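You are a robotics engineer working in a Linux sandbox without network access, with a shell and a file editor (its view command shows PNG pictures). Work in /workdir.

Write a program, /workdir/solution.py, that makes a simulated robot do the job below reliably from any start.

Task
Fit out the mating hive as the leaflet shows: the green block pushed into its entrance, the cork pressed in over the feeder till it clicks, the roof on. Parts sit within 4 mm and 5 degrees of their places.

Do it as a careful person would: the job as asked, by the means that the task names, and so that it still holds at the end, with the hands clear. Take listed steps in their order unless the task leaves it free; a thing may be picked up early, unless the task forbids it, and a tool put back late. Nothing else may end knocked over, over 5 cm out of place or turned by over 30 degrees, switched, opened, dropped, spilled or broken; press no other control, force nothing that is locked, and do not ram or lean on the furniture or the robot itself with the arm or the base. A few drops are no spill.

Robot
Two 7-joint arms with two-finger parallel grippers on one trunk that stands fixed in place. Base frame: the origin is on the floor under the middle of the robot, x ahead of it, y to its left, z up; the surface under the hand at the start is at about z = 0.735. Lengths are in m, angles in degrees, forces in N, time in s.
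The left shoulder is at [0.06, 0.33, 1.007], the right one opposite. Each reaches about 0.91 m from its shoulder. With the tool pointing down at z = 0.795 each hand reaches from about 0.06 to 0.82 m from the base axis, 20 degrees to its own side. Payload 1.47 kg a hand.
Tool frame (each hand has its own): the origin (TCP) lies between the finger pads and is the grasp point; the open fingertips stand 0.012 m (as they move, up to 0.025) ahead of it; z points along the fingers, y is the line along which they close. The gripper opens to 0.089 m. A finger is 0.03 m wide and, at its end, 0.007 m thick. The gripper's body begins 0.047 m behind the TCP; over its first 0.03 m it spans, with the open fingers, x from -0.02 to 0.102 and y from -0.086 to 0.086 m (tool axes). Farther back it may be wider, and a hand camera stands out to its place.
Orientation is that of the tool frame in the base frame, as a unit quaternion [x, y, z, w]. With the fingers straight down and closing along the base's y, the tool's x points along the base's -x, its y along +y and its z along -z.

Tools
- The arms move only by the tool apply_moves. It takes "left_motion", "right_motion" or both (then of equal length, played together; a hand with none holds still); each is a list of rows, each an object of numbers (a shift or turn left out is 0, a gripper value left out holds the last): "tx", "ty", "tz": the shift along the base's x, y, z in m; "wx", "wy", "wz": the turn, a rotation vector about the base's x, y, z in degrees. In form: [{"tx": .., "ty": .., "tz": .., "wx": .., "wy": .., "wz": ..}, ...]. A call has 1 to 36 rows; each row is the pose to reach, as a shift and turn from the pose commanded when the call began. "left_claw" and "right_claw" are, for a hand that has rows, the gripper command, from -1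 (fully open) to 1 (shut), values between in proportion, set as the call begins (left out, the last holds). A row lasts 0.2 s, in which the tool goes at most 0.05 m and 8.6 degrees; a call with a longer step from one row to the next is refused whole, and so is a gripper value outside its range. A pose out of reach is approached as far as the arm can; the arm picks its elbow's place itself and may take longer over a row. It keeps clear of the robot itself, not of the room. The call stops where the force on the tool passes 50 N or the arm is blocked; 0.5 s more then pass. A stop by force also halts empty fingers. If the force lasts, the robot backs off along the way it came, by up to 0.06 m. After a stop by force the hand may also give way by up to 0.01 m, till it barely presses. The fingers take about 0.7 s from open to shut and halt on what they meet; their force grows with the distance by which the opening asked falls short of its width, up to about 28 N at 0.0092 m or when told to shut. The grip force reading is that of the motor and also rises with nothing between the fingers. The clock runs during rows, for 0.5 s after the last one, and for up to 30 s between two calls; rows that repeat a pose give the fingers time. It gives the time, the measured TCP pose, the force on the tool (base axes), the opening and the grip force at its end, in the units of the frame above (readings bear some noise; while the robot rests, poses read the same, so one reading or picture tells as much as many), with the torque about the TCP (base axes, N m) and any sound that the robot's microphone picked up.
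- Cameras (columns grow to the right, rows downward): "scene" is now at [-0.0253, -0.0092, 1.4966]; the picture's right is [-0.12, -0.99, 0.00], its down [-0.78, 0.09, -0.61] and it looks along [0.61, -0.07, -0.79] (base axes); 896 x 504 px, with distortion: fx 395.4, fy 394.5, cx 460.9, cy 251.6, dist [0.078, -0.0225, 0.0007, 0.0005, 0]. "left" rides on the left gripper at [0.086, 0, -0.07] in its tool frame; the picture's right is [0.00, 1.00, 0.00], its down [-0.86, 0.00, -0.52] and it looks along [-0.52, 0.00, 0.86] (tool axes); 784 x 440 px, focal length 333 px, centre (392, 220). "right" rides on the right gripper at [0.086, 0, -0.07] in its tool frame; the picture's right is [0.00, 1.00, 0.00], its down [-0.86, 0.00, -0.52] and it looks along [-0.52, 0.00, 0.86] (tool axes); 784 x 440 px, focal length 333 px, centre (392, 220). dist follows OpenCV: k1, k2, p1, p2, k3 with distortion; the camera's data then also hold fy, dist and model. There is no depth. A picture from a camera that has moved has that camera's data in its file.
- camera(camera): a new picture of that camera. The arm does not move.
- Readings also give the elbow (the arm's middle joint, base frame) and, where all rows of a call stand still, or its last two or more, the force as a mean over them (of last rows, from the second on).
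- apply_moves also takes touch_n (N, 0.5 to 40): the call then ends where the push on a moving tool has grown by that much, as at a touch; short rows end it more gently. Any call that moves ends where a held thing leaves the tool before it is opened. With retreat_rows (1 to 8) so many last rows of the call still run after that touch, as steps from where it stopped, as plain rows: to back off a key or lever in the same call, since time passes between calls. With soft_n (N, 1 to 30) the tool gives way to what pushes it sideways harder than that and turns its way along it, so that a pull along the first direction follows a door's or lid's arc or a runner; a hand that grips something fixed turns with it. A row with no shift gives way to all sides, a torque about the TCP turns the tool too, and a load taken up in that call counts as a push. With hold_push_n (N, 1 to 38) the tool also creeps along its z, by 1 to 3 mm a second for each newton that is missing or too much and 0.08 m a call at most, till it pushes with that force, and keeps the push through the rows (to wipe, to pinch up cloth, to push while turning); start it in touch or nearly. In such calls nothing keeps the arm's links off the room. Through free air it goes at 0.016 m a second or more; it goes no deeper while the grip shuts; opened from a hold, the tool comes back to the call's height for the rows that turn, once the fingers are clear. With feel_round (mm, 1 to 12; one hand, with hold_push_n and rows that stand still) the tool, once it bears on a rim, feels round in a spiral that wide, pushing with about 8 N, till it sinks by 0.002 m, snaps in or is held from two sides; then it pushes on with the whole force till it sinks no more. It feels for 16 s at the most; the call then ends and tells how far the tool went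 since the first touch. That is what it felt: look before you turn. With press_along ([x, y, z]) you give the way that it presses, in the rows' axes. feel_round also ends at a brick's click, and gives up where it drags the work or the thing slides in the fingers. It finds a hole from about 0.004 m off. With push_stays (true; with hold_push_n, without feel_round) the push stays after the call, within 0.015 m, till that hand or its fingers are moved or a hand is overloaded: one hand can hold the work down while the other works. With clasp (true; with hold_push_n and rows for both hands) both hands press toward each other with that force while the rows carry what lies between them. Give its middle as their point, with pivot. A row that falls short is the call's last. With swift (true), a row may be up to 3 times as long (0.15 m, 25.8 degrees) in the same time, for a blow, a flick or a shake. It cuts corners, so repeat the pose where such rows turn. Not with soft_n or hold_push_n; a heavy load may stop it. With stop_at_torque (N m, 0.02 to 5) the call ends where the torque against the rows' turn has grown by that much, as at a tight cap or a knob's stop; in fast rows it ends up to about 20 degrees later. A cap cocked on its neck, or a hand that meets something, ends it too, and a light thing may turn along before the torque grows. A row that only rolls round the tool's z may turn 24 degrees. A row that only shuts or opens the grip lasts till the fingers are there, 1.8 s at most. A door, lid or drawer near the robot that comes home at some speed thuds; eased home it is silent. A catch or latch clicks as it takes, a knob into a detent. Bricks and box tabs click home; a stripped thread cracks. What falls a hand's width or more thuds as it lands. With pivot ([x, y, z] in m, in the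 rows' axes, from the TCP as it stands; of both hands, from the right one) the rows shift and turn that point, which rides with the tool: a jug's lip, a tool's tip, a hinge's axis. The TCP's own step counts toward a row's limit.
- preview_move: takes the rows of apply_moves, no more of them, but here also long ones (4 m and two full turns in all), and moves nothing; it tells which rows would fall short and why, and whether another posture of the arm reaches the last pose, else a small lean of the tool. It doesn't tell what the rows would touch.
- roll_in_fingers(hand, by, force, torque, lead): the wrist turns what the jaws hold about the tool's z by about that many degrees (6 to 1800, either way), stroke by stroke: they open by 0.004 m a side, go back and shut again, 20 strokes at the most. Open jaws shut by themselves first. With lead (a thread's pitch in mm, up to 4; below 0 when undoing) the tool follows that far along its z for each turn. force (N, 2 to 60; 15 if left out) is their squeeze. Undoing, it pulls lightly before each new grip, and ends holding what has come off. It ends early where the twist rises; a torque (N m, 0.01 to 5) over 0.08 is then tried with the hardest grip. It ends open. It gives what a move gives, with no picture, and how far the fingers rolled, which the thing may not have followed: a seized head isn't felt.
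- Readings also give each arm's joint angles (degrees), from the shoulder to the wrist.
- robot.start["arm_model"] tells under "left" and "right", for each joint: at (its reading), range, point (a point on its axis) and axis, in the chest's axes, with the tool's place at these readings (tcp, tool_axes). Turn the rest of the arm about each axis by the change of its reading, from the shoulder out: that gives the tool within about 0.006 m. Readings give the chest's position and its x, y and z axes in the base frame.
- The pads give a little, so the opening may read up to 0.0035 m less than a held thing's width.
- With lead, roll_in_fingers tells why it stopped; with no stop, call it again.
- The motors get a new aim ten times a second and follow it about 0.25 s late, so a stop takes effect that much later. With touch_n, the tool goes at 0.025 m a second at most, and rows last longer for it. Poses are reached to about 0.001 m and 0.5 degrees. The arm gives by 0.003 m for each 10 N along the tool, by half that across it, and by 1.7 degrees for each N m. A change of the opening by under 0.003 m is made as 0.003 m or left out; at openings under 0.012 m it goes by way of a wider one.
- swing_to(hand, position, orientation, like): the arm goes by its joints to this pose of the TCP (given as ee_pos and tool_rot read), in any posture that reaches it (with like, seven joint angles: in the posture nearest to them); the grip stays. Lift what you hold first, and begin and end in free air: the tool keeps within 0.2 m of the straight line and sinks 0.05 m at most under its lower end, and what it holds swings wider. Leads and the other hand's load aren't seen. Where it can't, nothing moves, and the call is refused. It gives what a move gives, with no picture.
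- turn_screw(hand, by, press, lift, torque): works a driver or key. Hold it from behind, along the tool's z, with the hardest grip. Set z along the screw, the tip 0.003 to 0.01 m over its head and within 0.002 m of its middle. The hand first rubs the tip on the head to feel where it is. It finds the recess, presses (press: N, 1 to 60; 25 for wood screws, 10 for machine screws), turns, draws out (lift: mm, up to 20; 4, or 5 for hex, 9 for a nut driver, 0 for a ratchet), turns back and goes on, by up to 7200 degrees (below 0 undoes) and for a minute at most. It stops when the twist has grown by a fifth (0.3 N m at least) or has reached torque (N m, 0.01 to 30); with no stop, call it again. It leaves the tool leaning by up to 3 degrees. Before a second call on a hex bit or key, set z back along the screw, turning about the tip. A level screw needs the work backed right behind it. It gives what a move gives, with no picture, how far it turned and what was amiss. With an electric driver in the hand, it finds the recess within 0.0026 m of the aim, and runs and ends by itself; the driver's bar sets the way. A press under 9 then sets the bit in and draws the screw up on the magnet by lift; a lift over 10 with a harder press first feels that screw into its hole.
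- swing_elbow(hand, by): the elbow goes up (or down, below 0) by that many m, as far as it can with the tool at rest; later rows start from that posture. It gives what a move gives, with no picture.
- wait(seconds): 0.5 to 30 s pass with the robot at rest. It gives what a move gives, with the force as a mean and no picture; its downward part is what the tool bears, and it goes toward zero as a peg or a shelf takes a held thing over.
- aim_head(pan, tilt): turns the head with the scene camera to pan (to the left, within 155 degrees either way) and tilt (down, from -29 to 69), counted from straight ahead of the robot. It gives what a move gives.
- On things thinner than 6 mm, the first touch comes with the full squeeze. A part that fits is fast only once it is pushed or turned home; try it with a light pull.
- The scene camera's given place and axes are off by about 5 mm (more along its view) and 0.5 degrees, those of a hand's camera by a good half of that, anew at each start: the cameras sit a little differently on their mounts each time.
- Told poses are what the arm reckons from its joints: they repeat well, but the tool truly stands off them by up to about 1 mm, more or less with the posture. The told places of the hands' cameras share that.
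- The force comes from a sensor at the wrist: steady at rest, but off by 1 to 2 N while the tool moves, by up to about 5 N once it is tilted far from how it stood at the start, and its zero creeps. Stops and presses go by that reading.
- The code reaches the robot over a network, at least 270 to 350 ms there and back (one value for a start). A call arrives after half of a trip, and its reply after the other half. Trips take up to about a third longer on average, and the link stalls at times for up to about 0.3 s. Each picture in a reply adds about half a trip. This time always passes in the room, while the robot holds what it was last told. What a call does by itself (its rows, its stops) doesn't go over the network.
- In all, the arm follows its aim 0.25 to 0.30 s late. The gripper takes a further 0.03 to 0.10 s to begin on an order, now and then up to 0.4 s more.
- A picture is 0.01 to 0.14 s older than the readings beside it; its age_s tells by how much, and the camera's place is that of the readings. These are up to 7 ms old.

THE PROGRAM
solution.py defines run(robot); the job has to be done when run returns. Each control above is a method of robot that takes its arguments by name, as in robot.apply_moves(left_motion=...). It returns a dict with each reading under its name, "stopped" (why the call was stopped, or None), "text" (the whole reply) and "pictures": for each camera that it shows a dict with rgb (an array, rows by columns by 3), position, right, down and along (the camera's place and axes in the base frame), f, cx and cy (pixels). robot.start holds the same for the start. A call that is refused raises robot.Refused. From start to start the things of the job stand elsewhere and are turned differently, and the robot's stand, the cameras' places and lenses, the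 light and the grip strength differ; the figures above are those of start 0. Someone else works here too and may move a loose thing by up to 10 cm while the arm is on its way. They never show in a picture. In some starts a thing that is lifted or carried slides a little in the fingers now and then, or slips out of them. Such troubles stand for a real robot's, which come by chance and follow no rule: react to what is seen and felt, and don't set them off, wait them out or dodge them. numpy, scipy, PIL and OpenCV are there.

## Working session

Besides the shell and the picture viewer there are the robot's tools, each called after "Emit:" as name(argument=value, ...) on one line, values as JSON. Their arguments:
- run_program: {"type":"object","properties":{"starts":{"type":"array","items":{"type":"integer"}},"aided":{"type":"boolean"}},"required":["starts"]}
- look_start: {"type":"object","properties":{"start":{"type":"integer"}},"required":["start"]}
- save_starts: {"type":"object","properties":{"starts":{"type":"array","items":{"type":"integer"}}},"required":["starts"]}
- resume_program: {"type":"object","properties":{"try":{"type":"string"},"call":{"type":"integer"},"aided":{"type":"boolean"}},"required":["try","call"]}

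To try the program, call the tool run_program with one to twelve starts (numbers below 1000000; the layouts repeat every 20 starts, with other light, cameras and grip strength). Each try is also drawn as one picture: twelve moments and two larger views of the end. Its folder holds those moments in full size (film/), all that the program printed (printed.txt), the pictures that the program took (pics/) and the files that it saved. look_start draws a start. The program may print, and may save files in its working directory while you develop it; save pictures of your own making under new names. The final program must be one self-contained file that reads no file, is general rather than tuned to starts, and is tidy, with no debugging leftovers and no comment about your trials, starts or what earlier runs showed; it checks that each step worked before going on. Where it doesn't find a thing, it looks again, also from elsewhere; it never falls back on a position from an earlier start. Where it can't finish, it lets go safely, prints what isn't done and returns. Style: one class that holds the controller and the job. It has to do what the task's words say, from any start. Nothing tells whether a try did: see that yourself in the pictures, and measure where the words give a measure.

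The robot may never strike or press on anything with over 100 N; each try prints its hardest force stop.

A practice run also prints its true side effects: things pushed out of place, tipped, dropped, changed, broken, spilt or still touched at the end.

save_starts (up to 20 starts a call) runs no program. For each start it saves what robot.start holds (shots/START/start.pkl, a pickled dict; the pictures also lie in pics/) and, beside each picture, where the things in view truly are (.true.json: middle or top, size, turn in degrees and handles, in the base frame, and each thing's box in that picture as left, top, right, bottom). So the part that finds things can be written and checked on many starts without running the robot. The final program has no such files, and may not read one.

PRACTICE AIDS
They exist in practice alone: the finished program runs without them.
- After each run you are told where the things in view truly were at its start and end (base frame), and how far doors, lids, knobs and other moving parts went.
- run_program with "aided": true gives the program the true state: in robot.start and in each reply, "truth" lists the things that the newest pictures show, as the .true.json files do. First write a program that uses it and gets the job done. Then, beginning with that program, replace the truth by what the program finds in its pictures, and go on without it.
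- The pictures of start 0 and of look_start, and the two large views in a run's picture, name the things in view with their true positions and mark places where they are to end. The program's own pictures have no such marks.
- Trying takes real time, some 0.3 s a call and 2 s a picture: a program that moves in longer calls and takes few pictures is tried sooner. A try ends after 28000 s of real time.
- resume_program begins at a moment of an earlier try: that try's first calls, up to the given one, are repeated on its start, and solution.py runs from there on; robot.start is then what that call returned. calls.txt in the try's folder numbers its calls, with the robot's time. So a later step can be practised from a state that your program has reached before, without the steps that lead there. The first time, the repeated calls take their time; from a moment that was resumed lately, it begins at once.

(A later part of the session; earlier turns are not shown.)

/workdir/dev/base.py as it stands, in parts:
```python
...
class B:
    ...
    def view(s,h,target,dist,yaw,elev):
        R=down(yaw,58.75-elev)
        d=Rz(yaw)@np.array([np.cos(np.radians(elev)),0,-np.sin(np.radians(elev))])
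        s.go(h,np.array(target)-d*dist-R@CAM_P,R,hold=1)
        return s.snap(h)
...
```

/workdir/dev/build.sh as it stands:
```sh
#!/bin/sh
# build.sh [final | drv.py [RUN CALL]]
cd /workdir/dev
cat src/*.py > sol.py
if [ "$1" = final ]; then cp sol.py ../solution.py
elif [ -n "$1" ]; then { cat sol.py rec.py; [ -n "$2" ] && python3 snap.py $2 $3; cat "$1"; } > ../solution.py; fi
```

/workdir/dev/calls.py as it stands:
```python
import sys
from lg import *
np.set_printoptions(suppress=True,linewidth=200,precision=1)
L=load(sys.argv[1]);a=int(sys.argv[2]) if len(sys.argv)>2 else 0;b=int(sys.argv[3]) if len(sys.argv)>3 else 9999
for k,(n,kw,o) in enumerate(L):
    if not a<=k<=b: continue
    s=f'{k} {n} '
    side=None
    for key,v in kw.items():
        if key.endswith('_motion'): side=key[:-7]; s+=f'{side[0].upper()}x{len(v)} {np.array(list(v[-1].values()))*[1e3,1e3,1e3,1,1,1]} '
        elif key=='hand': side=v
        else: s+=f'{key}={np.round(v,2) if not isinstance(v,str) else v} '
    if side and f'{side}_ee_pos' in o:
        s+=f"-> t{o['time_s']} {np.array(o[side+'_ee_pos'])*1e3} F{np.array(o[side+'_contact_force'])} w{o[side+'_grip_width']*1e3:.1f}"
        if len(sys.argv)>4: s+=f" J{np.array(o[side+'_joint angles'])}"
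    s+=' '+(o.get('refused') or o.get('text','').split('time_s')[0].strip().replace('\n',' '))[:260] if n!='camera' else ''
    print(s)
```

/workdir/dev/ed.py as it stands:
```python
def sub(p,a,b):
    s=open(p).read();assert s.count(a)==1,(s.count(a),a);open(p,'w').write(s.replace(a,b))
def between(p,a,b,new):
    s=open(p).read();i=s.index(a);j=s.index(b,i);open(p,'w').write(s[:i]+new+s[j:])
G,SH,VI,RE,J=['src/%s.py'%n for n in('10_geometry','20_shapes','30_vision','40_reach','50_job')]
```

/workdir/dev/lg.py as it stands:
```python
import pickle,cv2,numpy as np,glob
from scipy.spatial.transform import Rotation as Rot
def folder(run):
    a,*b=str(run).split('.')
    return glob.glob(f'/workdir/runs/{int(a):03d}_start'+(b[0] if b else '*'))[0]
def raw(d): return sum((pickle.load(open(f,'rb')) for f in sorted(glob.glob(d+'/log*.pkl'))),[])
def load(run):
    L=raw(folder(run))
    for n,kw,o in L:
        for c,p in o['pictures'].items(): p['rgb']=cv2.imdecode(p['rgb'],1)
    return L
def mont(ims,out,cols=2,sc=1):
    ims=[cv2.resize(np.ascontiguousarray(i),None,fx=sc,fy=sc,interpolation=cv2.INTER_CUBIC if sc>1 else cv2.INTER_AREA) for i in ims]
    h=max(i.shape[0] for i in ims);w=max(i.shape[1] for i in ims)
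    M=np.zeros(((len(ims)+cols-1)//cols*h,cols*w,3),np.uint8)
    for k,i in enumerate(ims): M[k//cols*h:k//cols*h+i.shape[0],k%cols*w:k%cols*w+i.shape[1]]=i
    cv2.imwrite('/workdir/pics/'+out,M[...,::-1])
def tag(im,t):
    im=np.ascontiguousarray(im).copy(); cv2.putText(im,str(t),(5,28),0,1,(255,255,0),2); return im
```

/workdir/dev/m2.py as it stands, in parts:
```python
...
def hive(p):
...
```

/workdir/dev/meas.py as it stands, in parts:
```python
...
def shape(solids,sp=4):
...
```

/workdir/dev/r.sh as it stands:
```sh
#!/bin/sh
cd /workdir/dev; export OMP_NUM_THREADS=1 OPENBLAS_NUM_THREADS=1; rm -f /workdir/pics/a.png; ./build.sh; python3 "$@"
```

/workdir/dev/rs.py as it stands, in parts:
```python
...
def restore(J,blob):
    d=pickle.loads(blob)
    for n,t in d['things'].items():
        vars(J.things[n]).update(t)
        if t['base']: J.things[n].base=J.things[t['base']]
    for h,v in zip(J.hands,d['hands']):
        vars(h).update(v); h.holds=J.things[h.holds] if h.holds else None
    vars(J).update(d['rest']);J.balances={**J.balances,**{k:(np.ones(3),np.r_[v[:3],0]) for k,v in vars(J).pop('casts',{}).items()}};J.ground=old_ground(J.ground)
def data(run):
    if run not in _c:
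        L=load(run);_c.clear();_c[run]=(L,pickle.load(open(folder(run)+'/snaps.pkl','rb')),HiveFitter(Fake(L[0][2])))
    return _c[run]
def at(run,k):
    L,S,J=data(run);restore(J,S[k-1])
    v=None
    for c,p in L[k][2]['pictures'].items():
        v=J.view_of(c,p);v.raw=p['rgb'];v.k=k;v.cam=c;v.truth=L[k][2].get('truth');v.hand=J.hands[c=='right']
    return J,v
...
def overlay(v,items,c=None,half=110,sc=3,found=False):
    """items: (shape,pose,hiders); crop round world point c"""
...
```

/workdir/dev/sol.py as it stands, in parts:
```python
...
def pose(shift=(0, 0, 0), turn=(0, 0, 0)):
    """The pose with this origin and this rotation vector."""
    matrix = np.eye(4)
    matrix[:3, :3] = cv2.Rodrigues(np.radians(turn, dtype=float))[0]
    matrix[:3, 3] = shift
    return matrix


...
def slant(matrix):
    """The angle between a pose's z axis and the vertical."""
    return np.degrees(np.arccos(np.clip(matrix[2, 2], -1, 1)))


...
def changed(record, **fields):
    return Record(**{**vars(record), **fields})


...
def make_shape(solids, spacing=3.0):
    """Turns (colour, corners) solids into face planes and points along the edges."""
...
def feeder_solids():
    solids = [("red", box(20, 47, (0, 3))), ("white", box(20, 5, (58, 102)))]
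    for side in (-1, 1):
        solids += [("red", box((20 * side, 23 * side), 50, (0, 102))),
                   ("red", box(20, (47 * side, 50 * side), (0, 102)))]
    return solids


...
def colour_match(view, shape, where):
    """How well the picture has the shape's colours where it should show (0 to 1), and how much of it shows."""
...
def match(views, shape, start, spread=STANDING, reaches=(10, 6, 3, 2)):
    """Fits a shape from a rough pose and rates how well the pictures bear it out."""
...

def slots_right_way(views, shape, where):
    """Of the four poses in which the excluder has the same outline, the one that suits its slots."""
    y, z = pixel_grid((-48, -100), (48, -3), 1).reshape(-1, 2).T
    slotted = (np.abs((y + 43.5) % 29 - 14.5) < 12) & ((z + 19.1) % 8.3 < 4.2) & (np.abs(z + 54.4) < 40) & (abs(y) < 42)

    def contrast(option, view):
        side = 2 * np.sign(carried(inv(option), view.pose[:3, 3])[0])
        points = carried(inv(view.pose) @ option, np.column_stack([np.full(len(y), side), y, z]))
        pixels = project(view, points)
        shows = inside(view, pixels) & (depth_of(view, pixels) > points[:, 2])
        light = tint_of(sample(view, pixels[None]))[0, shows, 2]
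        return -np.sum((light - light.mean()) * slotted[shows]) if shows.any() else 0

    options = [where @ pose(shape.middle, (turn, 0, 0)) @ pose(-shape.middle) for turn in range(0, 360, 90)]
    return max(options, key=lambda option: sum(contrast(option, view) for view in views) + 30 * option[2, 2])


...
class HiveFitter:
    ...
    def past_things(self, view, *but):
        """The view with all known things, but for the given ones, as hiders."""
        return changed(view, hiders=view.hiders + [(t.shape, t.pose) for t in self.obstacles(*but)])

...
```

Emit:
run_program(starts=[0,1,2,3,4,5,6,7,8,9,10,11], aided=true)

```text
start 0: the program ran to its end; ended at 253 s after 81 calls; force stops 0; side effects: none; picture: runs/037_start0/film.png
truly, at the start (base frame, m): hive box middle [0.609, -0.225, 0.798], turned -85.0 degrees; wax frame middle [0.63, 0.144, 0.801], turned -90.0 degrees; wax frame middle [0.63, 0.102, 0.801], turned -90.0 degrees; wax frame middle [0.63, 0.06, 0.801], turned -90.0 degrees; wax frame middle [0.63, 0.018, 0.801], turned -90.0 degrees; queen excluder middle [0.63, -0.028, 0.796], turned -90.0 degrees; feeder tub middle [0.418, 0.251, 0.786], turned -99.0 degrees; entrance block middle [0.578, 0.287, 0.746], turned 90.0 degrees; crown board middle [0.42, -0.288, 0.747], turned -85.0 degrees; hive roof middle [0.623, -0.528, 0.776], turned 73.0 degrees; cork middle [0.374, -0.068, 0.747], turned 85.0 degrees
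truly, at the end (base frame, m): hive box middle [0.609, -0.225, 0.798], turned -85.0 degrees; wax frame middle [0.63, 0.144, 0.801], turned -90.0 degrees; wax frame middle [0.63, 0.102, 0.801], turned -90.0 degrees; wax frame middle [0.63, 0.06, 0.801], turned -90.0 degrees; wax frame middle [0.63, 0.018, 0.801], turned -90.0 degrees; queen excluder middle [0.63, -0.028, 0.796], turned -90.0 degrees; feeder tub middle [0.635, -0.3, 0.798], turned 95.0 degrees; entrance block middle [0.578, 0.287, 0.746], turned 90.0 degrees; crown board middle [0.42, -0.288, 0.747], turned -85.0 degrees; hive roof middle [0.623, -0.528, 0.776], turned 73.0 degrees; cork middle [0.374, -0.068, 0.747], turned 85.0 degrees

start 1: the program ran to its end; ended at 245 s after 78 calls; force stops 0; side effects: none; picture: runs/037_start1/film.png
truly, at the start (base frame, m): hive box middle [0.518, -0.163, 0.798], turned -97.0 degrees; wax frame middle [0.53, 0.244, 0.801], turned -90.0 degrees; wax frame middle [0.53, 0.202, 0.801], turned -90.0 degrees; wax frame middle [0.53, 0.16, 0.801], turned -90.0 degrees; wax frame middle [0.53, 0.118, 0.801], turned -90.0 degrees; queen excluder middle [0.53, 0.072, 0.796], turned -90.0 degrees; feeder tub middle [0.375, 0.103, 0.786], turned -157.0 degrees; entrance block middle [0.565, 0.006, 0.746], turned -20.0 degrees; crown board middle [0.332, -0.162, 0.747], turned -95.0 degrees; hive roof middle [0.484, -0.431, 0.776], turned 0.0 degrees; cork middle [0.45, 0.001, 0.747], turned 114.0 degrees; hive leaflet middle [0.742, -0.068, 0.868], turned -90.0 degrees
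truly, at the end (base frame, m): hive box middle [0.518, -0.163, 0.798], turned -97.0 degrees; wax frame middle [0.53, 0.244, 0.801], turned -90.0 degrees; wax frame middle [0.53, 0.202, 0.801], turned -90.0 degrees; wax frame middle [0.53, 0.16, 0.801], turned -90.0 degrees; wax frame middle [0.53, 0.118, 0.801], turned -90.0 degrees; queen excluder middle [0.53, 0.072, 0.796], turned -90.0 degrees; feeder tub middle [0.529, -0.242, 0.798], turned -97.0 degrees; entrance block middle [0.565, 0.006, 0.746], turned -20.0 degrees; crown board middle [0.332, -0.162, 0.747], turned -95.0 degrees; hive roof middle [0.484, -0.431, 0.776], turned 0.0 degrees; cork middle [0.45, 0.001, 0.747], turned 114.0 degrees

start 2: the program ran to its end; ended at 247 s after 82 calls; force stops 0; side effects: none; picture: runs/037_start2/film.png
truly, at the start (base frame, m): hive box middle [0.568, -0.154, 0.798], turned 98.0 degrees; wax frame middle [0.58, 0.294, 0.801], turned -90.0 degrees; wax frame middle [0.58, 0.252, 0.801], turned -90.0 degrees; wax frame middle [0.58, 0.21, 0.801], turned -90.0 degrees; wax frame middle [0.58, 0.168, 0.801], turned -90.0 degrees; queen excluder middle [0.58, 0.122, 0.796], turned -90.0 degrees; feeder tub middle [0.368, 0.252, 0.786], turned -90.0 degrees; entrance block middle [0.356, 0.132, 0.746], turned -27.0 degrees; crown board middle [0.365, -0.084, 0.747], turned -92.0 degrees; hive roof middle [0.491, -0.459, 0.776], turned 17.0 degrees; cork middle [0.625, 0.034, 0.747], turned -79.0 degrees
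truly, at the end (base frame, m): hive box middle [0.568, -0.154, 0.798], turned 98.0 degrees; wax frame middle [0.58, 0.294, 0.801], turned -90.0 degrees; wax frame middle [0.58, 0.252, 0.801], turned -90.0 degrees; wax frame middle [0.58, 0.21, 0.801], turned -90.0 degrees; wax frame middle [0.58, 0.168, 0.801], turned -90.0 degrees; queen excluder middle [0.58, 0.122, 0.796], turned -90.0 degrees; feeder tub middle [0.538, -0.08, 0.798], turned 98.0 degrees; entrance block middle [0.356, 0.132, 0.746], turned -27.0 degrees; crown board middle [0.365, -0.084, 0.747], turned -92.0 degrees; hive roof middle [0.491, -0.459, 0.776], turned 17.0 degrees; cork middle [0.625, 0.034, 0.747], turned -79.0 degrees

start 3: the program ran to its end; ended at 204 s after 65 calls; force stops 0; side effects: none; picture: runs/037_start3/film.png
truly, at the start (base frame, m): hive box middle [0.582, -0.171, 0.798], turned -83.0 degrees; wax frame middle [0.58, 0.194, 0.801], turned -90.0 degrees; wax frame middle [0.58, 0.152, 0.801], turned -90.0 degrees; wax frame middle [0.58, 0.11, 0.801], turned -90.0 degrees; wax frame middle [0.58, 0.068, 0.801], turned -90.0 degrees; queen excluder middle [0.58, 0.022, 0.796], turned -90.0 degrees; feeder tub middle [0.468, 0.241, 0.786], turned 167.0 degrees; entrance block middle [0.39, 0.087, 0.746], turned -145.0 degrees; crown board middle [0.393, -0.124, 0.747], turned -83.0 degrees; hive roof middle [0.508, -0.503, 0.776], turned -148.0 degrees; cork middle [0.686, 0.141, 0.747], turned 53.0 degrees
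truly, at the end (base frame, m): hive box middle [0.582, -0.171, 0.798], turned -83.0 degrees; wax frame middle [0.58, 0.194, 0.801], turned -90.0 degrees; wax frame middle [0.58, 0.152, 0.801], turned -90.0 degrees; wax frame middle [0.58, 0.11, 0.801], turned -90.0 degrees; wax frame middle [0.58, 0.068, 0.801], turned -90.0 degrees; queen excluder middle [0.58, 0.022, 0.796], turned -90.0 degrees; feeder tub middle [0.611, -0.244, 0.798], turned -83.0 degrees; entrance block middle [0.39, 0.087, 0.746], turned -145.0 degrees; crown board middle [0.393, -0.124, 0.747], turned -83.0 degrees; hive roof middle [0.508, -0.503, 0.776], turned -148.0 degrees; cork middle [0.686, 0.141, 0.747], turned 53.0 degrees

start 4: the program ran to its end; ended at 260 s after 81 calls; force stops 0; side effects: none; picture: runs/037_start4/film.png
truly, at the start (base frame, m): hive box middle [0.578, -0.254, 0.798], turned -99.0 degrees; wax frame middle [0.58, 0.144, 0.801], turned -90.0 degrees; wax frame middle [0.58, 0.102, 0.801], turned -90.0 degrees; wax frame middle [0.58, 0.06, 0.801], turned -90.0 degrees; wax frame middle [0.58, 0.018, 0.801], turned -90.0 degrees; queen excluder middle [0.58, -0.028, 0.796], turned -90.0 degrees; feeder tub middle [0.416, 0.128, 0.786], turned 85.0 degrees; entrance block middle [0.588, 0.249, 0.746], turned 63.0 degrees; crown board middle [0.382, -0.272, 0.747], turned -93.0 degrees; hive roof middle [0.573, -0.568, 0.776], turned -162.0 degrees; cork middle [0.352, -0.081, 0.747], turned -178.0 degrees
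truly, at the end (base frame, m): hive box middle [0.578, -0.253, 0.798], turned -99.0 degrees; wax frame middle [0.58, 0.144, 0.801], turned -90.0 degrees; wax frame middle [0.58, 0.102, 0.801], turned -90.0 degrees; wax frame middle [0.58, 0.06, 0.801], turned -90.0 degrees; wax frame middle [0.58, 0.018, 0.801], turned -90.0 degrees; queen excluder middle [0.58, -0.028, 0.796], turned -90.0 degrees; feeder tub middle [0.587, -0.332, 0.798], turned 82.0 degrees; entrance block middle [0.588, 0.249, 0.746], turned 63.0 degrees; crown board middle [0.382, -0.272, 0.747], turned -93.0 degrees; hive roof middle [0.573, -0.568, 0.776], turned -162.0 degrees; cork middle [0.352, -0.081, 0.747], turned -178.0 degrees

start 5: the program ran to its end; ended at 504 s after 155 calls; force stops 0; side effects: none; picture: runs/037_start5/film.png
truly, at the start (base frame, m): hive box middle [0.438, -0.157, 0.798], turned -92.0 degrees; wax frame middle [0.48, 0.244, 0.801], turned -90.0 degrees; wax frame middle [0.48, 0.202, 0.801], turned -90.0 degrees; wax frame middle [0.48, 0.16, 0.801], turned -90.0 degrees; wax frame middle [0.48, 0.118, 0.801], turned -90.0 degrees; queen excluder middle [0.48, 0.072, 0.796], turned -90.0 degrees; feeder tub middle [0.273, 0.12, 0.786], turned 111.0 degrees; entrance block middle [0.377, 0.031, 0.746], turned 115.0 degrees; crown board middle [0.257, -0.184, 0.747], turned -89.0 degrees; hive roof middle [0.46, -0.528, 0.776], turned -4.0 degrees; cork middle [0.573, -0.048, 0.747], turned 161.0 degrees; hive leaflet middle [0.73, -0.12, 0.868], turned -89.0 degrees
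truly, at the end (base frame, m): hive box middle [0.438, -0.157, 0.798], turned -92.0 degrees; wax frame middle [0.48, 0.244, 0.801], turned -90.0 degrees; wax frame middle [0.48, 0.202, 0.801], turned -90.0 degrees; wax frame middle [0.48, 0.16, 0.801], turned -90.0 degrees; wax frame middle [0.48, 0.118, 0.801], turned -90.0 degrees; queen excluder middle [0.48, 0.072, 0.796], turned -90.0 degrees; feeder tub middle [0.456, -0.233, 0.798], turned 89.0 degrees; entrance block middle [0.382, 0.035, 0.746], turned 117.0 degrees; crown board middle [0.257, -0.184, 0.747], turned -89.0 degrees; hive roof middle [0.46, -0.528, 0.776], turned -4.0 degrees; cork middle [0.573, -0.048, 0.747], turned 161.0 degrees

start 6: the program ran to its end; ended at 252 s after 79 calls; force stops 0; side effects: none; picture: runs/037_start6/film.png
truly, at the start (base frame, m): hive box middle [0.476, -0.322, 0.798], turned -76.0 degrees; wax frame middle [0.48, 0.094, 0.801], turned -90.0 degrees; wax frame middle [0.48, 0.052, 0.801], turned -90.0 degrees; wax frame middle [0.48, 0.01, 0.801], turned -90.0 degrees; wax frame middle [0.48, -0.032, 0.801], turned -90.0 degrees; queen excluder middle [0.48, -0.078, 0.796], turned -90.0 degrees; feeder tub middle [0.353, 0.215, 0.786], turned -171.0 degrees; entrance block middle [0.35, -0.082, 0.746], turned -176.0 degrees; crown board middle [0.273, -0.274, 0.747], turned -84.0 degrees; hive roof middle [0.531, -0.655, 0.776], turned -108.0 degrees; cork middle [0.371, 0.006, 0.747], turned 129.0 degrees; hive leaflet middle [0.732, -0.211, 0.868], turned -92.0 degrees
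truly, at the end (base frame, m): hive box middle [0.477, -0.323, 0.798], turned -76.0 degrees; wax frame middle [0.48, 0.094, 0.801], turned -90.0 degrees; wax frame middle [0.48, 0.052, 0.801], turned -90.0 degrees; wax frame middle [0.48, 0.01, 0.801], turned -90.0 degrees; wax frame middle [0.48, -0.032, 0.801], turned -90.0 degrees; queen excluder middle [0.48, -0.076, 0.797], turned -90.0 degrees; feeder tub middle [0.514, -0.393, 0.798], turned 103.0 degrees; entrance block middle [0.35, -0.082, 0.746], turned -176.0 degrees; crown board middle [0.273, -0.274, 0.747], turned -84.0 degrees; hive roof middle [0.531, -0.655, 0.776], turned -108.0 degrees; cork middle [0.371, 0.006, 0.747], turned 129.0 degrees

start 7: the program ran to its end; ended at 241 s after 76 calls; force stops 0; side effects: none; picture: runs/037_start7/film.png
truly, at the start (base frame, m): hive box middle [0.5, -0.178, 0.798], turned -92.0 degrees; wax frame middle [0.53, 0.194, 0.801], turned -90.0 degrees; wax frame middle [0.53, 0.152, 0.801], turned -90.0 degrees; wax frame middle [0.53, 0.11, 0.801], turned -90.0 degrees; wax frame middle [0.53, 0.068, 0.801], turned -90.0 degrees; queen excluder middle [0.53, 0.022, 0.796], turned -90.0 degrees; feeder tub middle [0.37, 0.177, 0.786], turned 26.0 degrees; entrance block middle [0.362, 0.314, 0.746], turned -129.0 degrees; crown board middle [0.32, -0.209, 0.747], turned -88.0 degrees; hive roof middle [0.465, -0.512, 0.776], turned 140.0 degrees; cork middle [0.296, -0.029, 0.747], turned -144.0 degrees
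truly, at the end (base frame, m): hive box middle [0.5, -0.178, 0.798], turned -92.0 degrees; wax frame middle [0.53, 0.194, 0.801], turned -90.0 degrees; wax frame middle [0.53, 0.152, 0.801], turned -90.0 degrees; wax frame middle [0.53, 0.11, 0.801], turned -90.0 degrees; wax frame middle [0.53, 0.068, 0.801], turned -90.0 degrees; queen excluder middle [0.53, 0.022, 0.796], turned -90.0 degrees; feeder tub middle [0.518, -0.255, 0.798], turned 88.0 degrees; entrance block middle [0.362, 0.314, 0.746], turned -129.0 degrees; crown board middle [0.32, -0.209, 0.747], turned -88.0 degrees; hive roof middle [0.465, -0.512, 0.776], turned 140.0 degrees; cork middle [0.296, -0.029, 0.747], turned -144.0 degrees

start 8: the program ran to its end; ended at 353 s after 109 calls; force stops 0; side effects: none; picture: runs/037_start8/film.png
truly, at the start (base frame, m): hive box middle [0.519, -0.103, 0.798], turned -82.0 degrees; wax frame middle [0.53, 0.244, 0.801], turned -90.0 degrees; wax frame middle [0.53, 0.202, 0.801], turned -90.0 degrees; wax frame middle [0.53, 0.16, 0.801], turned -90.0 degrees; wax frame middle [0.53, 0.118, 0.801], turned -90.0 degrees; queen excluder middle [0.53, 0.072, 0.796], turned -90.0 degrees; feeder tub middle [0.668, 0.305, 0.786], turned 122.0 degrees; entrance block middle [0.379, 0.146, 0.746], turned 43.0 degrees; crown board middle [0.326, -0.168, 0.747], turned -98.0 degrees; hive roof middle [0.481, -0.454, 0.776], turned -143.0 degrees; cork middle [0.336, 0.04, 0.747], turned -8.0 degrees
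truly, at the end (base frame, m): hive box middle [0.519, -0.102, 0.798], turned -82.0 degrees; wax frame middle [0.53, 0.244, 0.801], turned -90.0 degrees; wax frame middle [0.53, 0.202, 0.801], turned -90.0 degrees; wax frame middle [0.53, 0.16, 0.801], turned -90.0 degrees; wax frame middle [0.53, 0.118, 0.801], turned -90.0 degrees; queen excluder middle [0.53, 0.072, 0.796], turned -90.0 degrees; feeder tub middle [0.551, -0.175, 0.798], turned 98.0 degrees; entrance block middle [0.379, 0.146, 0.746], turned 43.0 degrees; crown board middle [0.326, -0.168, 0.747], turned -98.0 degrees; hive roof middle [0.481, -0.454, 0.776], turned -143.0 degrees; cork middle [0.336, 0.04, 0.747], turned -8.0 degrees

start 9: the program ran to its end; ended at 264 s after 78 calls; force stops 0; side effects: none; picture: runs/037_start9/film.png
truly, at the start (base frame, m): hive box middle [0.458, -0.287, 0.798], turned -97.0 degrees; wax frame middle [0.48, 0.144, 0.801], turned -90.0 degrees; wax frame middle [0.48, 0.102, 0.801], turned -90.0 degrees; wax frame middle [0.48, 0.06, 0.801], turned -90.0 degrees; wax frame middle [0.48, 0.018, 0.801], turned -90.0 degrees; queen excluder middle [0.48, -0.028, 0.796], turned -90.0 degrees; feeder tub middle [0.333, 0.175, 0.786], turned 153.0 degrees; entrance block middle [0.363, -0.038, 0.746], turned 80.0 degrees; crown board middle [0.268, -0.24, 0.747], turned -84.0 degrees; hive roof middle [0.596, -0.559, 0.776], turned -18.0 degrees; cork middle [0.301, 0.085, 0.747], turned -108.0 degrees; hive leaflet middle [0.714, -0.184, 0.868], turned -102.0 degrees
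truly, at the end (base frame, m): hive box middle [0.458, -0.287, 0.798], turned -97.0 degrees; wax frame middle [0.48, 0.144, 0.801], turned -90.0 degrees; wax frame middle [0.48, 0.102, 0.801], turned -90.0 degrees; wax frame middle [0.48, 0.06, 0.801], turned -90.0 degrees; wax frame middle [0.48, 0.018, 0.801], turned -90.0 degrees; queen excluder middle [0.48, -0.028, 0.796], turned -90.0 degrees; feeder tub middle [0.468, -0.367, 0.798], turned 83.0 degrees; entrance block middle [0.363, -0.038, 0.746], turned 80.0 degrees; crown board middle [0.268, -0.24, 0.747], turned -84.0 degrees; hive roof middle [0.596, -0.559, 0.776], turned -18.0 degrees; cork middle [0.301, 0.085, 0.747], turned -108.0 degrees

start 10: the program ran to its end; ended at 204 s after 63 calls; force stops 0; side effects: none; picture: runs/037_start10/film.png
truly, at the start (base frame, m): hive box middle [0.489, -0.181, 0.798], turned -94.0 degrees; wax frame middle [0.48, 0.194, 0.801], turned -90.0 degrees; wax frame middle [0.48, 0.152, 0.801], turned -90.0 degrees; wax frame middle [0.48, 0.11, 0.801], turned -90.0 degrees; wax frame middle [0.48, 0.068, 0.801], turned -90.0 degrees; queen excluder middle [0.48, 0.022, 0.796], turned -90.0 degrees; feeder tub middle [0.298, 0.225, 0.786], turned -1.0 degrees; entrance block middle [0.327, 0.076, 0.746], turned 157.0 degrees; crown board middle [0.289, -0.204, 0.747], turned -102.0 degrees; hive roof middle [0.418, -0.461, 0.776], turned 6.0 degrees; cork middle [0.333, -0.052, 0.747], turned -156.0 degrees; hive leaflet middle [0.728, -0.137, 0.868], turned -94.0 degrees
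truly, at the end (base frame, m): hive box middle [0.489, -0.181, 0.798], turned -94.0 degrees; wax frame middle [0.48, 0.194, 0.801], turned -90.0 degrees; wax frame middle [0.48, 0.152, 0.801], turned -90.0 degrees; wax frame middle [0.48, 0.11, 0.801], turned -90.0 degrees; wax frame middle [0.48, 0.068, 0.801], turned -90.0 degrees; queen excluder middle [0.48, 0.022, 0.796], turned -90.0 degrees; feeder tub middle [0.505, -0.259, 0.798], turned -94.0 degrees; entrance block middle [0.327, 0.076, 0.746], turned 157.0 degrees; crown board middle [0.289, -0.204, 0.747], turned -102.0 degrees; hive roof middle [0.418, -0.461, 0.776], turned 6.0 degrees; cork middle [0.333, -0.052, 0.747], turned -156.0 degrees

start 11: the program ran to its end; ended at 325 s after 103 calls; force stops 0; side effects: none; picture: runs/037_start11/film.png
truly, at the start (base frame, m): hive box middle [0.556, -0.23, 0.798], turned 91.0 degrees; wax frame middle [0.58, 0.144, 0.801], turned -90.0 degrees; wax frame middle [0.58, 0.102, 0.801], turned -90.0 degrees; wax frame middle [0.58, 0.06, 0.801], turned -90.0 degrees; wax frame middle [0.58, 0.018, 0.801], turned -90.0 degrees; queen excluder middle [0.58, -0.028, 0.796], turned -90.0 degrees; feeder tub middle [0.446, 0.212, 0.786], turned 45.0 degrees; entrance block middle [0.437, 0.089, 0.746], turned 148.0 degrees; crown board middle [0.385, -0.26, 0.747], turned -92.0 degrees; hive roof middle [0.521, -0.559, 0.776], turned -133.0 degrees; cork middle [0.46, 0.017, 0.747], turned 174.0 degrees
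truly, at the end (base frame, m): hive box middle [0.547, -0.258, 0.798], turned 91.0 degrees; wax frame middle [0.58, 0.144, 0.801], turned -90.0 degrees; wax frame middle [0.58, 0.102, 0.801], turned -90.0 degrees; wax frame middle [0.58, 0.06, 0.801], turned -90.0 degrees; wax frame middle [0.58, 0.018, 0.801], turned -90.0 degrees; queen excluder middle [0.58, -0.031, 0.797], turned -90.0 degrees; feeder tub middle [0.526, -0.182, 0.798], turned 91.0 degrees; entrance block middle [0.437, 0.089, 0.746], turned 148.0 degrees; crown board middle [0.385, -0.26, 0.747], turned -92.0 degrees; hive roof middle [0.521, -0.559, 0.776], turned -133.0 degrees; cork middle [0.462, 0.022, 0.747], turned 168.0 degrees
```

```bash
cd /workdir/dev; for i in 0 1 2 3 4 5 6 7 8 9 10 11; do echo "== $i"; grep -E "PIN|SETBACK|PLAN|Error" ../runs/037_start$i/dev.txt | grep -v slipped | sed 's/ t[0-9]* / /; s/PLAN feeder : //; s/PIN feeder \[[^]]*\]/PIN/' | cut -c1-125; done
```

```text
== 0
14 feeder right lean 8 cost 2.0  cpu 0
   45 PIN [592.0 -284.8 841.2 | -44.1 30.3 -94.9] slant 47 err -0.7 0.3 -0.1 yaw -0.3 tilt 47 cpu 14
45 feeder right lean 45 cost 4.7 to [460.0 -20.0 735.0 | 0.0 0.0 0.0] cpu 1
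63 feeder right lean 0 cost 0.8  cpu 0
== 1
14 feeder right lean 0 cost 0.7  cpu 0
   44 PIN [378.2 127.9 758.2 | 109.7 30.5 -110.5] slant 90 err -0.7 0.9 0.5 yaw -51.0 tilt 90 cpu 12
44 feeder right lean 40 cost 4.7 to [380.0 20.0 735.0 | 0.0 0.0 180.0] cpu 1
60 feeder right lean 0 cost 0.7  cpu 0
== 2
14 feeder left lean 0 cost 0.8  cpu 0
   46 PIN [329.1 72.9 760.5 | 86.3 48.7 -91.8] slant 85 err -0.7 0.6 0.6 yaw -4.8 tilt 86 cpu 12
46 feeder right lean 50 cost 8.6 to [420.0 -300.0 735.0 | 0.0 0.0 90.0] cpu 1
63 feeder right lean 0 cost 0.8  cpu 0
== 3
14 feeder left lean 0 cost 2.4 to [460.0 180.0 735.0 | 0.0 0.0 0.0] cpu 1
   45 PIN [451.5 191.7 734.9 | 0.2 -0.0 -174.5] slant 0 err 0.4 0.7 -0.1 yaw -0.5 tilt 0 cpu 11
45 feeder right lean 8 cost 1.5  cpu 0
== 4
14 feeder right lean 0 cost 0.8  cpu 0
   45 PIN [563.6 -275.3 835.7 | 35.3 30.0 76.9] slant 43 err 0.8 -0.8 0.1 yaw -0.1 tilt 43 cpu 14
45 feeder right lean 45 cost 4.2 to [460.0 -20.0 735.0 | 0.0 0.0 180.0] cpu 1
62 feeder right lean 0 cost 0.8  cpu 0
== 5
14 feeder right lean 0 cost 0.9  cpu 0
   43 PIN block [388.8  32.9 785. ] None cpu 8
   52 PIN [388.3 23.1 782.3 | 120.6 40.5 -92.9] slant 105 err 0.1 -0.7 -0.6 yaw 0.0 tilt 75 cpu 12
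64 feeder right lean 90 cost 0.7 to [306.0 108.0 758.0 | 96.7 46.3 -96.7] cpu 5
69 feeder right lean 50 cost 7.6 to [300.0 -20.0 735.0 | -0.0 -0.0 -90.0] cpu 1
   74 REPLAN w88.3 [ 0.1 -0.4 -0.5]
74 feeder right lean 90 cost 0.7 to [324.6 105.1 758.0 | 100.4 42.3 -100.4] cpu 2
79 feeder left lean 50 cost 5.1 to [580.0 -140.0 735.0 | 0.0 0.0 0.0] cpu 1
!! SETBACK 90 the fingers missed the feeder
   112 PIN [259.1 40.7 757.8 | -102.0 -40.7 -101.6] slant 90 err 0.1 -0.2 -0.4 yaw -17.2 tilt 90 cpu 10
112 feeder right lean 90 cost 0.7 to [243.7 32.8 758.0 | -92.4 -50.7 -92.4] cpu 2
119 feeder left lean 45 cost 4.7 to [580.0 -140.0 735.0 | 0.0 0.0 180.0] cpu 1
136 feeder right lean 0 cost 0.8  cpu 0
== 6
14 feeder right lean 0 cost 0.9  cpu 0
   43 PIN [198.2 -251.1 765.8 | -54.5 66.4 39.6] slant 84 err -1.4 1.4 0.4 yaw -0.1 tilt 84 cpu 13
43 feeder right lean 45 cost 5.4 to [340.0 100.0 735.0 | 0.0 0.0 45.0] cpu 1
59 feeder right lean 0 cost 0.7  cpu 0
== 7
14 feeder right lean 0 cost 0.8  cpu 0
   43 PIN [476.7 -251.1 841.2 | 41.7 32.8 93.4] slant 47 err -1.1 0.7 1.0 yaw 0.0 tilt 47 cpu 14
43 feeder right lean 30 cost 4.5 to [380.0 20.0 735.0 | 0.0 0.0 180.0] cpu 1
58 feeder right lean 0 cost 0.8  cpu 0
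== 8
14 feeder left lean 8 cost 4.4  cpu 0
   44 PIN [665.9 306.1 733.3 | 0.4 -0.1 120.3] slant 0 err 0.1 -0.1 -1.7 yaw 0.3 tilt 0 cpu 10
44 feeder left lean 8 cost 4.3  cpu 0
   73 PIN [687.2 371.3 755.5 | -14.3 -88.7 -14.6] slant 89 err -0.2 -0.6 -2.0 yaw -11.1 tilt 90 cpu 11
73 feeder left lean 45 cost 4.9 to [380.0 220.0 735.0 | -0.0 -0.0 -90.0] cpu 1
88 feeder right lean 0 cost 1.0  cpu 0
== 9
14 feeder right lean 0 cost 0.8  cpu 0
   45 PIN [344.8 80.5 734.8 | -0.0 0.1 -7.7] slant 0 err -0.1 0.5 -0.2 yaw 0.3 tilt 0 cpu 11
   52 PIN cork [429.7  86.5 785. ] None cpu 6
   59 PIN cork [304.2  81.  785. ] [300.8 85.6 733.0 | 0.8 -1.7 -77.5] slant 2 err -0.5 0.7 -2.0 yaw -9.5 tilt 0 cpu 7
59 feeder right lean 0 cost 0.8  cpu 0
== 10
14 feeder right lean 0 cost 0.8  cpu 0
   44 PIN [298.0 243.3 735.5 | -0.1 0.1 -4.5] slant 0 err 0.1 0.4 0.5 yaw -0.5 tilt 0 cpu 11
44 feeder right lean 0 cost 0.9  cpu 0
== 11
14 feeder right lean 8 cost 1.3  cpu 0
   43 PIN [460.2 -99.7 757.8 | -78.6 62.6 78.6] slant 90 err -0.2 -1.0 -0.1 yaw -46.8 tilt 90 cpu 13
43 feeder left lean 90 cost 0.7 to [410.2 -124.7 758.0 | -78.7 62.7 78.7] cpu 2
50 feeder right lean 45 cost 4.7 to [660.0 -140.0 735.0 | 0.0 0.0 0.0] cpu 1
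67 feeder right lean 0 cost 0.8  cpu 0
!! SETBACK 76 the hive isn't where it was
87 feeder right lean 0 cost 0.2  cpu 0
```

```bash
cd /workdir/dev && sed -n '/^64 t.*PLAN/,/^119/p' ../runs/037_start5/dev.txt | grep -v survey | cut -c1-150; python3 calls.py 37.5 83 90 | cut -c1-200; sed -n '/^43 t.*PLAN/,/^87/p' ../runs/037_start11/dev.txt | grep -v survey | cut -c1-150; cat > x.py <<'EOF'
from rs import *
ims=[]
for run,ks in(('37.5',range(70,86)),('37.11',range(72,77))):
    L,S,J=data(run)
    for k in ks:
        if L[k][0]!='camera': continue
        J,v=at(run,k)
        f=J.things['feeder' if run=='37.5' else 'hive']
        ims.append(overlay(v,[(f.shape,f.pose,v.hiders)],half=(392,220),sc=0.85))
mont(ims,'a.png',2)
EOF
./r.sh x.py
```

```text
64 t221 PLAN feeder : feeder right lean 90 cost 0.7 to [306.0 108.0 758.0 | 96.7 46.3 -96.7] cpu 5
69 t245 PLAN feeder : feeder right lean 50 cost 7.6 to [300.0 -20.0 735.0 | -0.0 -0.0 -90.0] cpu 1
   74 t262 obs feeder moved 29.2 19.5 sh 1.00 col 0.90 n 101 err -0.0 -0.5 0.2 yaw 24.3 tilt 90
   74 t262 REPLAN w88.3 [ 0.1 -0.4 -0.5]
74 t262 PLAN feeder : feeder right lean 90 cost 0.7 to [324.6 105.1 758.0 | 100.4 42.3 -100.4] cpu 2
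79 t278 PLAN feeder : feeder left lean 50 cost 5.1 to [580.0 -140.0 735.0 | 0.0 0.0 0.0] cpu 1
   84 t296 obs feeder moved 1.7 2.5 sh 0.67 col 0.86 n 149 err 0.1 0.6 0.1 yaw 50.7 tilt 90
!! SETBACK 90 the fingers missed the feeder
   112 t373 PIN feeder [296.1  75.4 785. ] [259.1 40.7 757.8 | -102.0 -40.7 -101.6] slant 90 err 0.1 -0.2 -0.4 yaw -17.2 tilt 90 cpu 10
112 t373 PLAN feeder : feeder right lean 90 cost 0.7 to [243.7 32.8 758.0 | -92.4 -50.7 -92.4] cpu 2
119 t408 PLAN feeder : feeder left lean 45 cost 4.7 to [580.0 -140.0 735.0 | 0.0 0.0 180.0] cpu 1
83 apply_moves left_claw=-1.0 Lx20 [ -89.4 -511.  -172.8   46.4   19.6 -127.6] -> t295.6 [239.5  17.8 909.1] F[-0.2  1.1  0.1] w88.8 
84 camera camera=left 
85 apply_moves left_claw=0.32 Lx4 [-12.9  -8.3  -1.3  -0.   -0.   -2.5] -> t298.0 [226.8  10.1 908. ] F[-0.2  1.   0.6] w30.4 
86 apply_moves touch_n=4.0 Lx24 [   0.    0. -119.   -0.   -0.   -0.] -> t303.7 [226.2  10.2 788.4] F[-0.4  0.7  0.5] w30.4 
87 apply_moves touch_n=4.0 Lx13 [ 11.7  11.  -19.2  -0.   -0.   -0. ] -> t307.2 [238.8  21.1 768.7] F[-0.5  0.6  0.6] w30.4 
88 apply_moves left_claw=1.0 Lx1 [ 0.  0.  0. -0. -0. -0.] -> t308.8 [238.8  21.1 768.8] F[-0.6  0.7  0.4] w0.0 
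89 apply_moves left_claw=0.32 Lx1 [ 0.  0.  0. -0. -0. -0.] -> t310.3 [238.8  21.  768.8] F[-0.7  0.7  0.5] w29.9 
90 apply_moves Lx3 [-11.7 -11.   19.2  -0.   -0.   -0. ] -> t311.8 [226.5   9.5 788.5] F[-0.2  1.1  0.2] w29.9 
43 t142 PLAN feeder : feeder left lean 90 cost 0.7 to [410.2 -124.7 758.0 | -78.7 62.7 78.7] cpu 2
50 t182 PLAN feeder : feeder right lean 45 cost 4.7 to [660.0 -140.0 735.0 | 0.0 0.0 0.0] cpu 1
   54 t195 obs feeder moved 1.7 0.3 sh 0.79 col 0.85 n 163 err -0.7 -0.4 -0.3 yaw 0.9 tilt 90
   58 t209 took w9.9 [-0.5  0.3 -0.1]
   61 t219 held [0.2 -0.0 -0.5 | -0.2 -0.0 0.2] w9.9 err 0.3 -0.5 -0.3 yaw 0.3 tilt 1
   64 t230 let go at [91.0 -124.2 0.1 | 0.1 0.0 -90.2] [-0.4  0.2 -0.4]
67 t234 PLAN feeder : feeder right lean 0 cost 0.8  cpu 0
   70 t243 obs feeder moved 1.4 0.4 sh 0.89 col 0.92 n 281 err -0.0 -0.6 -0.4 yaw 0.4 tilt 0
   73 t252 took w9.9 [-0.3  0.2  0. ]
   76 t258 held [-0.3 -0.1 0.3 | -0.1 -0.3 0.0] w9.9 err -0.1 -1.5 -1.0 yaw -0.3 tilt 0
!! SETBACK 76 the hive isn't where it was
```

View /workdir/pics/a.png

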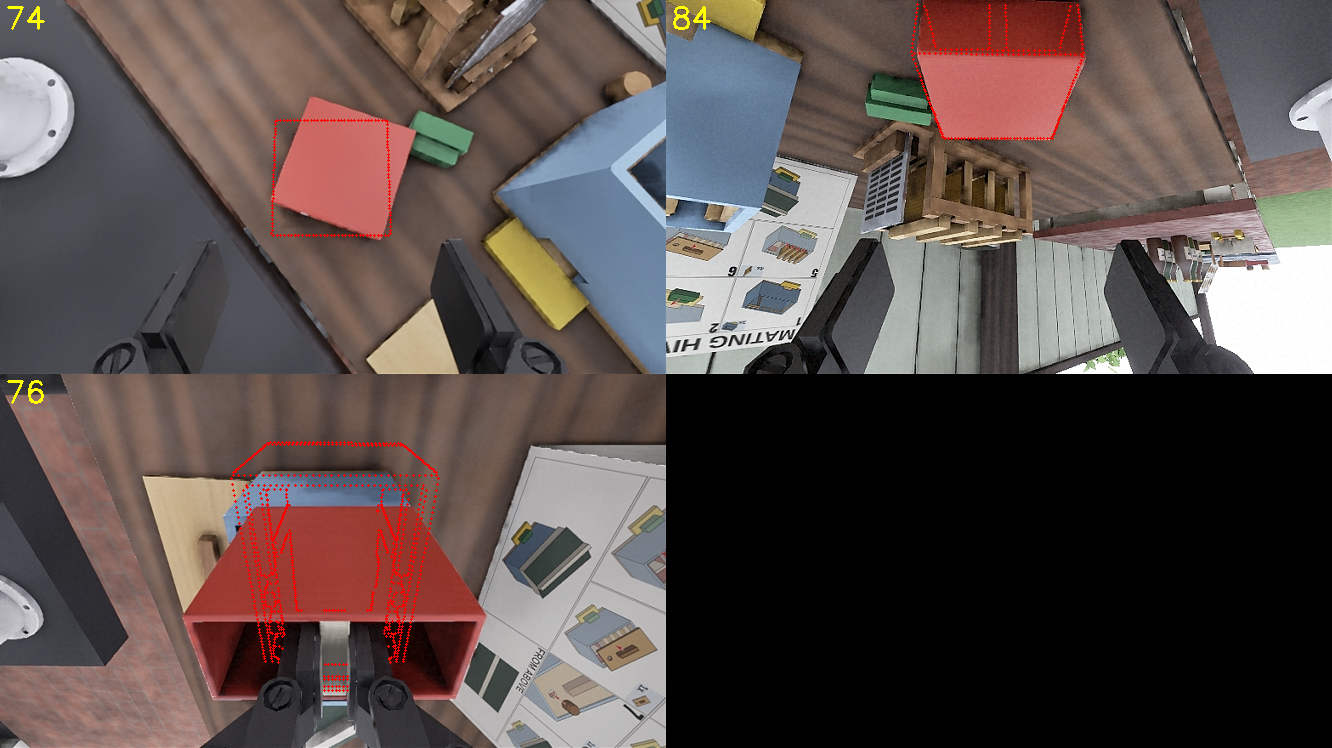

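```bash
cd /workdir/dev && cat > e.py <<'EOF'
from ed import *
sub(VI,'''def slots_right_way(''','''def quarter_turns(shape, where):
    """The four poses in which a shape with square broad faces has the same outline."""
    return [where @ pose(shape.middle, (turn, 0, 0)) @ pose(-shape.middle) for turn in range(0, 360, 90)]


def web_evidence(views, shape, where):
    """Above 0 where the feeder's white web shows as it should in this pose, below 0 where it is missing."""
    web = make_shape([solid for solid in feeder_solids() if solid[0] == "white"])
    found = [colour_match(changed(view, hiders=view.hiders + [(shape, where)]), web, where) for view in views]
    return sum((colour - 0.3) * shown for colour, shown in found)


def slots_right_way(''')
sub(VI,'''    options = [where @ pose(shape.middle, (turn, 0, 0)) @ pose(-shape.middle) for turn in range(0, 360, 90)]
    return max(options, key=lambda option: sum(contrast(option, view) for view in views) + 30 * option[2, 2])
''','''    return max(quarter_turns(shape, where),
               key=lambda option: sum(contrast(option, view) for view in views) + 30 * option[2, 2])
''')
EOF
python3 e.py; cat > x.py <<'EOF'
from rs import *
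import re
for run in ['36']+['37.%d'%i for i in range(12)]:
    L,S,J=data(run)
    for line in open(folder(run)+'/dev.txt'):
        m=re.match(r'\s+(\d+) t\d+ (PIN|obs) feeder',line)
        if not m: continue
        k=int(m.group(1));ks=[j for j in range(k-12,k+1) if L[j][0]=='camera'][-(1 if m.group(2)=='obs' else 3 if run=='36' else 4):]
        views=[at(run,j)[1] for j in ks];restore(J,S[k]);f=J.things['feeder']
        if f.pose is None or slant(f.pose)<10 and m.group(2)=='obs': continue
        views=[J.past_things(v,f) for v in views]
        print(run,k,m.group(2),'slant %.0f'%slant(f.pose),np.array([web_evidence(views,f.shape,o) for o in quarter_turns(f.shape,f.pose)]))
L,S,J=data('37.11')
for k,(n,kw,o) in enumerate(L):
    if o.get('truth') and n=='camera':
        T=o['truth']['things'] if isinstance(o['truth'],dict) else o['truth']
        print(k,[x['centre'][:2] for x in T if x['name']=='hive box'],end='; ')
EOF
./r.sh x.py
```

```text
36 17 PIN slant 96 [ 0.   -0.05 -0.02  0.  ]
36 26 obs slant 90 [-0.03  0.    0.    0.  ]
36 29 obs slant 90 [-0.01  0.    0.    0.  ]
36 55 PIN slant 91 [-0.01  0.   -0.02 -0.01]
36 63 obs slant 90 [0.18 0.   0.   0.  ]
37.0 45 PIN slant 47 [ 0.47 -0.51  0.    0.  ]
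37.0 49 obs slant 47 [0.3 0.  0.  0. ]
37.1 44 PIN slant 90 [ 0.05 -0.12 -0.09 -0.07]
37.1 47 obs slant 90 [0.01 0.   0.   0.  ]
37.2 46 PIN slant 85 [ 0.05 -0.05 -0.09 -0.14]
37.2 50 obs slant 85 [0.01 0.   0.   0.  ]
37.3 45 PIN slant 0 [ 0.55 -0.18  0.   -0.17]
37.4 45 PIN slant 43 [ 0.4  0.   0.  -0.5]
37.4 49 obs slant 43 [0.24 0.   0.   0.  ]
37.5 52 PIN slant 105 [-0.02 -0.11  0.16 -0.09]
37.5 74 obs slant 90 [0. 0. 0. 0.]
37.5 84 obs slant 90 [-0.17  0.    0.    0.  ]
37.5 112 PIN slant 90 [ 0.05 -0.1  -0.1  -0.1 ]
37.5 123 obs slant 90 [0.18 0.   0.   0.  ]
37.6 43 PIN slant 84 [ 0.18 -0.21 -0.05  0.  ]
37.6 45 obs slant 84 [0.25 0.   0.   0.  ]
37.7 43 PIN slant 47 [ 0.54  0.    0.   -0.39]
37.7 45 obs slant 47 [0.4 0.  0.  0. ]
37.8 44 PIN slant 0 [ 0.77 -0.1   0.   -0.24]
37.8 73 PIN slant 89 [ 0.12 -0.1  -0.05 -0.08]
37.8 75 obs slant 89 [0. 0. 0. 0.]
37.9 45 PIN slant 0 [ 0.52 -0.19  0.   -0.18]
37.10 44 PIN slant 0 [ 0.69 -0.19  0.   -0.17]
37.11 43 PIN slant 90 [ 0.11 -0.06 -0.09 -0.13]
37.11 54 obs slant 90 [0.2 0.  0.  0. ]
5 [[0.556, -0.23]]; 7 [[0.556, -0.23]]; 9 [[0.556, -0.23]]; 12 [[0.556, -0.23]]; 14 [[0.556, -0.23]]; 16 [[0.556, -0.23]]; 26 [[0.556, -0.23]]; 28 [[0.556, -0.23]]; 30 [[0.556, -0.23]]; 33 [[0.556, -0.23]]; 35 [[0.556, -0.23]]; 37 [[0.556, -0.23]]; 39 [[0.556, -0.23]]; 41 [[0.556, -0.23]]; 43 [[0.556, -0.23]]; 54 [[0.556, -0.23]]; 61 [[0.556, -0.23]]; 70 [[0.547, -0.258]]; 76 [[0.547, -0.258]]; 79 [[0.547, -0.258]]; 83 [[0.547, -0.258]]; 87 [[0.547, -0.258]]; 92 [[0.547, -0.258]]; 101 [[0.547, -0.258]]; 
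```

```bash
cd /workdir/dev && python3 calls.py 37.11 61 70 J | cut -c1-260; cat > x.py <<'EOF'
from rs import *
from PIL import Image
import glob
L,S,J=data('37.11')
ims=[]
for k in (61,70):
    J,v=at('37.11',k)
    ims.append(overlay(v,[(J.hive.shape,J.hive.pose,v.hiders)],half=(392,220),sc=0.8))
print(sorted(glob.glob('/workdir/runs/037_start11/film/*')))
fs=sorted(glob.glob('/workdir/runs/037_start11/film/*'))
for f in fs[7:9]: ims.append(cv2.resize(cv2.imread(f)[...,::-1],(627,352)))
mont(ims,'a.png',2)
EOF
./r.sh x.py
```

```text
61 camera camera=right 
62 apply_moves Rx1 [-0.2  0.1 -0.8  0.  -0.   0.3] -> t220.8 [ 649.2 -138.9  997.9] F[-0.3  0.1 -0.9] w9.9 J[-84.9 -32.9 102.3 120.1  47.6  13.9 -11.7] 
63 apply_moves touch_n=3 Rx27 [   0.     0.  -133.5   -0.     0.     0. ] -> t227.1 [ 649.9 -138.8  864.4] F[-0.5  0.4 -1. ] w9.9 J[-123.7  -30.9  151.9  120.4   59.7  -12.1  -26.8] 
64 apply_moves touch_n=1.5 Rx14 [  0.   0. -20.  -0.   0.   0.] -> t229.6 [ 649.9 -138.1  856.6] F[-0.4  0.2 -0.4] w9.9 J[-127.1  -31.3  155.8  120.4   58.4  -13.9  -26.2] 
65 apply_moves right_claw=0.66 Rx1 [ 0.  0.  0. -0.  0.  0.] -> t230.9 [ 649.9 -138.1  856.7] F[-0.3  0.1 -0.4] w15.2 J[-127.1  -31.3  155.8  120.4   58.4  -13.9  -26.2] 
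66 apply_moves Rx4 [-17.6  -0.1  17.7  -0.    0.    0. ] -> t232.6 [ 631.6 -139.3  874.2] F[-0.3  0.3 -0.6] w15.2 J[-118.3  -28.1  147.8  124.    61.1  -12.   -27.2] 
67 apply_moves Rx2 [ 0.   0.  32.2 -0.   0.   0. ] -> t234.0 [ 631.9 -138.8  906.7] F[-0.5  0.4 -0.3] w15.2 J[-101.6  -29.6  128.3  124.4   61.    -3.2  -24. ] 
68 apply_moves right_claw=-1.0 Rx15 [-302.5 -389.9  173.3   -0.1   44.9   -0.3] -> t238.1 [ 328.9 -529.1 1079.6] F[-0.8 -0.8  0. ] w88.8 J[-67.3 -30.8  22.7 124.4  11.7  84.7 -49. ] 
69 apply_moves right_claw=-1.0 Rx16 [ 330.   390.  -177.2   -0.    -0.     0. ] -> t243.2 [ 659.8 -139.4  902.9] F[-0.4  0.3 -0.4] w88.8 J[-15.5  44.8  49.6  78.  -33.9  72.5  35.6] 
70 camera camera=right 
['/workdir/runs/037_start11/film/00_0s.png', '/workdir/runs/037_start11/film/01_15s.png', '/workdir/runs/037_start11/film/02_29s.png', '/workdir/runs/037_start11/film/03_77s.png', '/workdir/runs/037_start11/film/04_93s.png', '/workdir/runs/037_start11/film/05_105s.png', '/workdir/runs/037_start11/film/06_164s.png', '/workdir/runs/037_start11/film/07_185s.png', '/workdir/runs/037_start11/film/08_219s.png', '/workdir/runs/037_start11/film/09_258s.png', '/workdir/runs/037_start11/film/10_284s.png', '/workdir/runs/037_start11/film/11_325s.png']
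```

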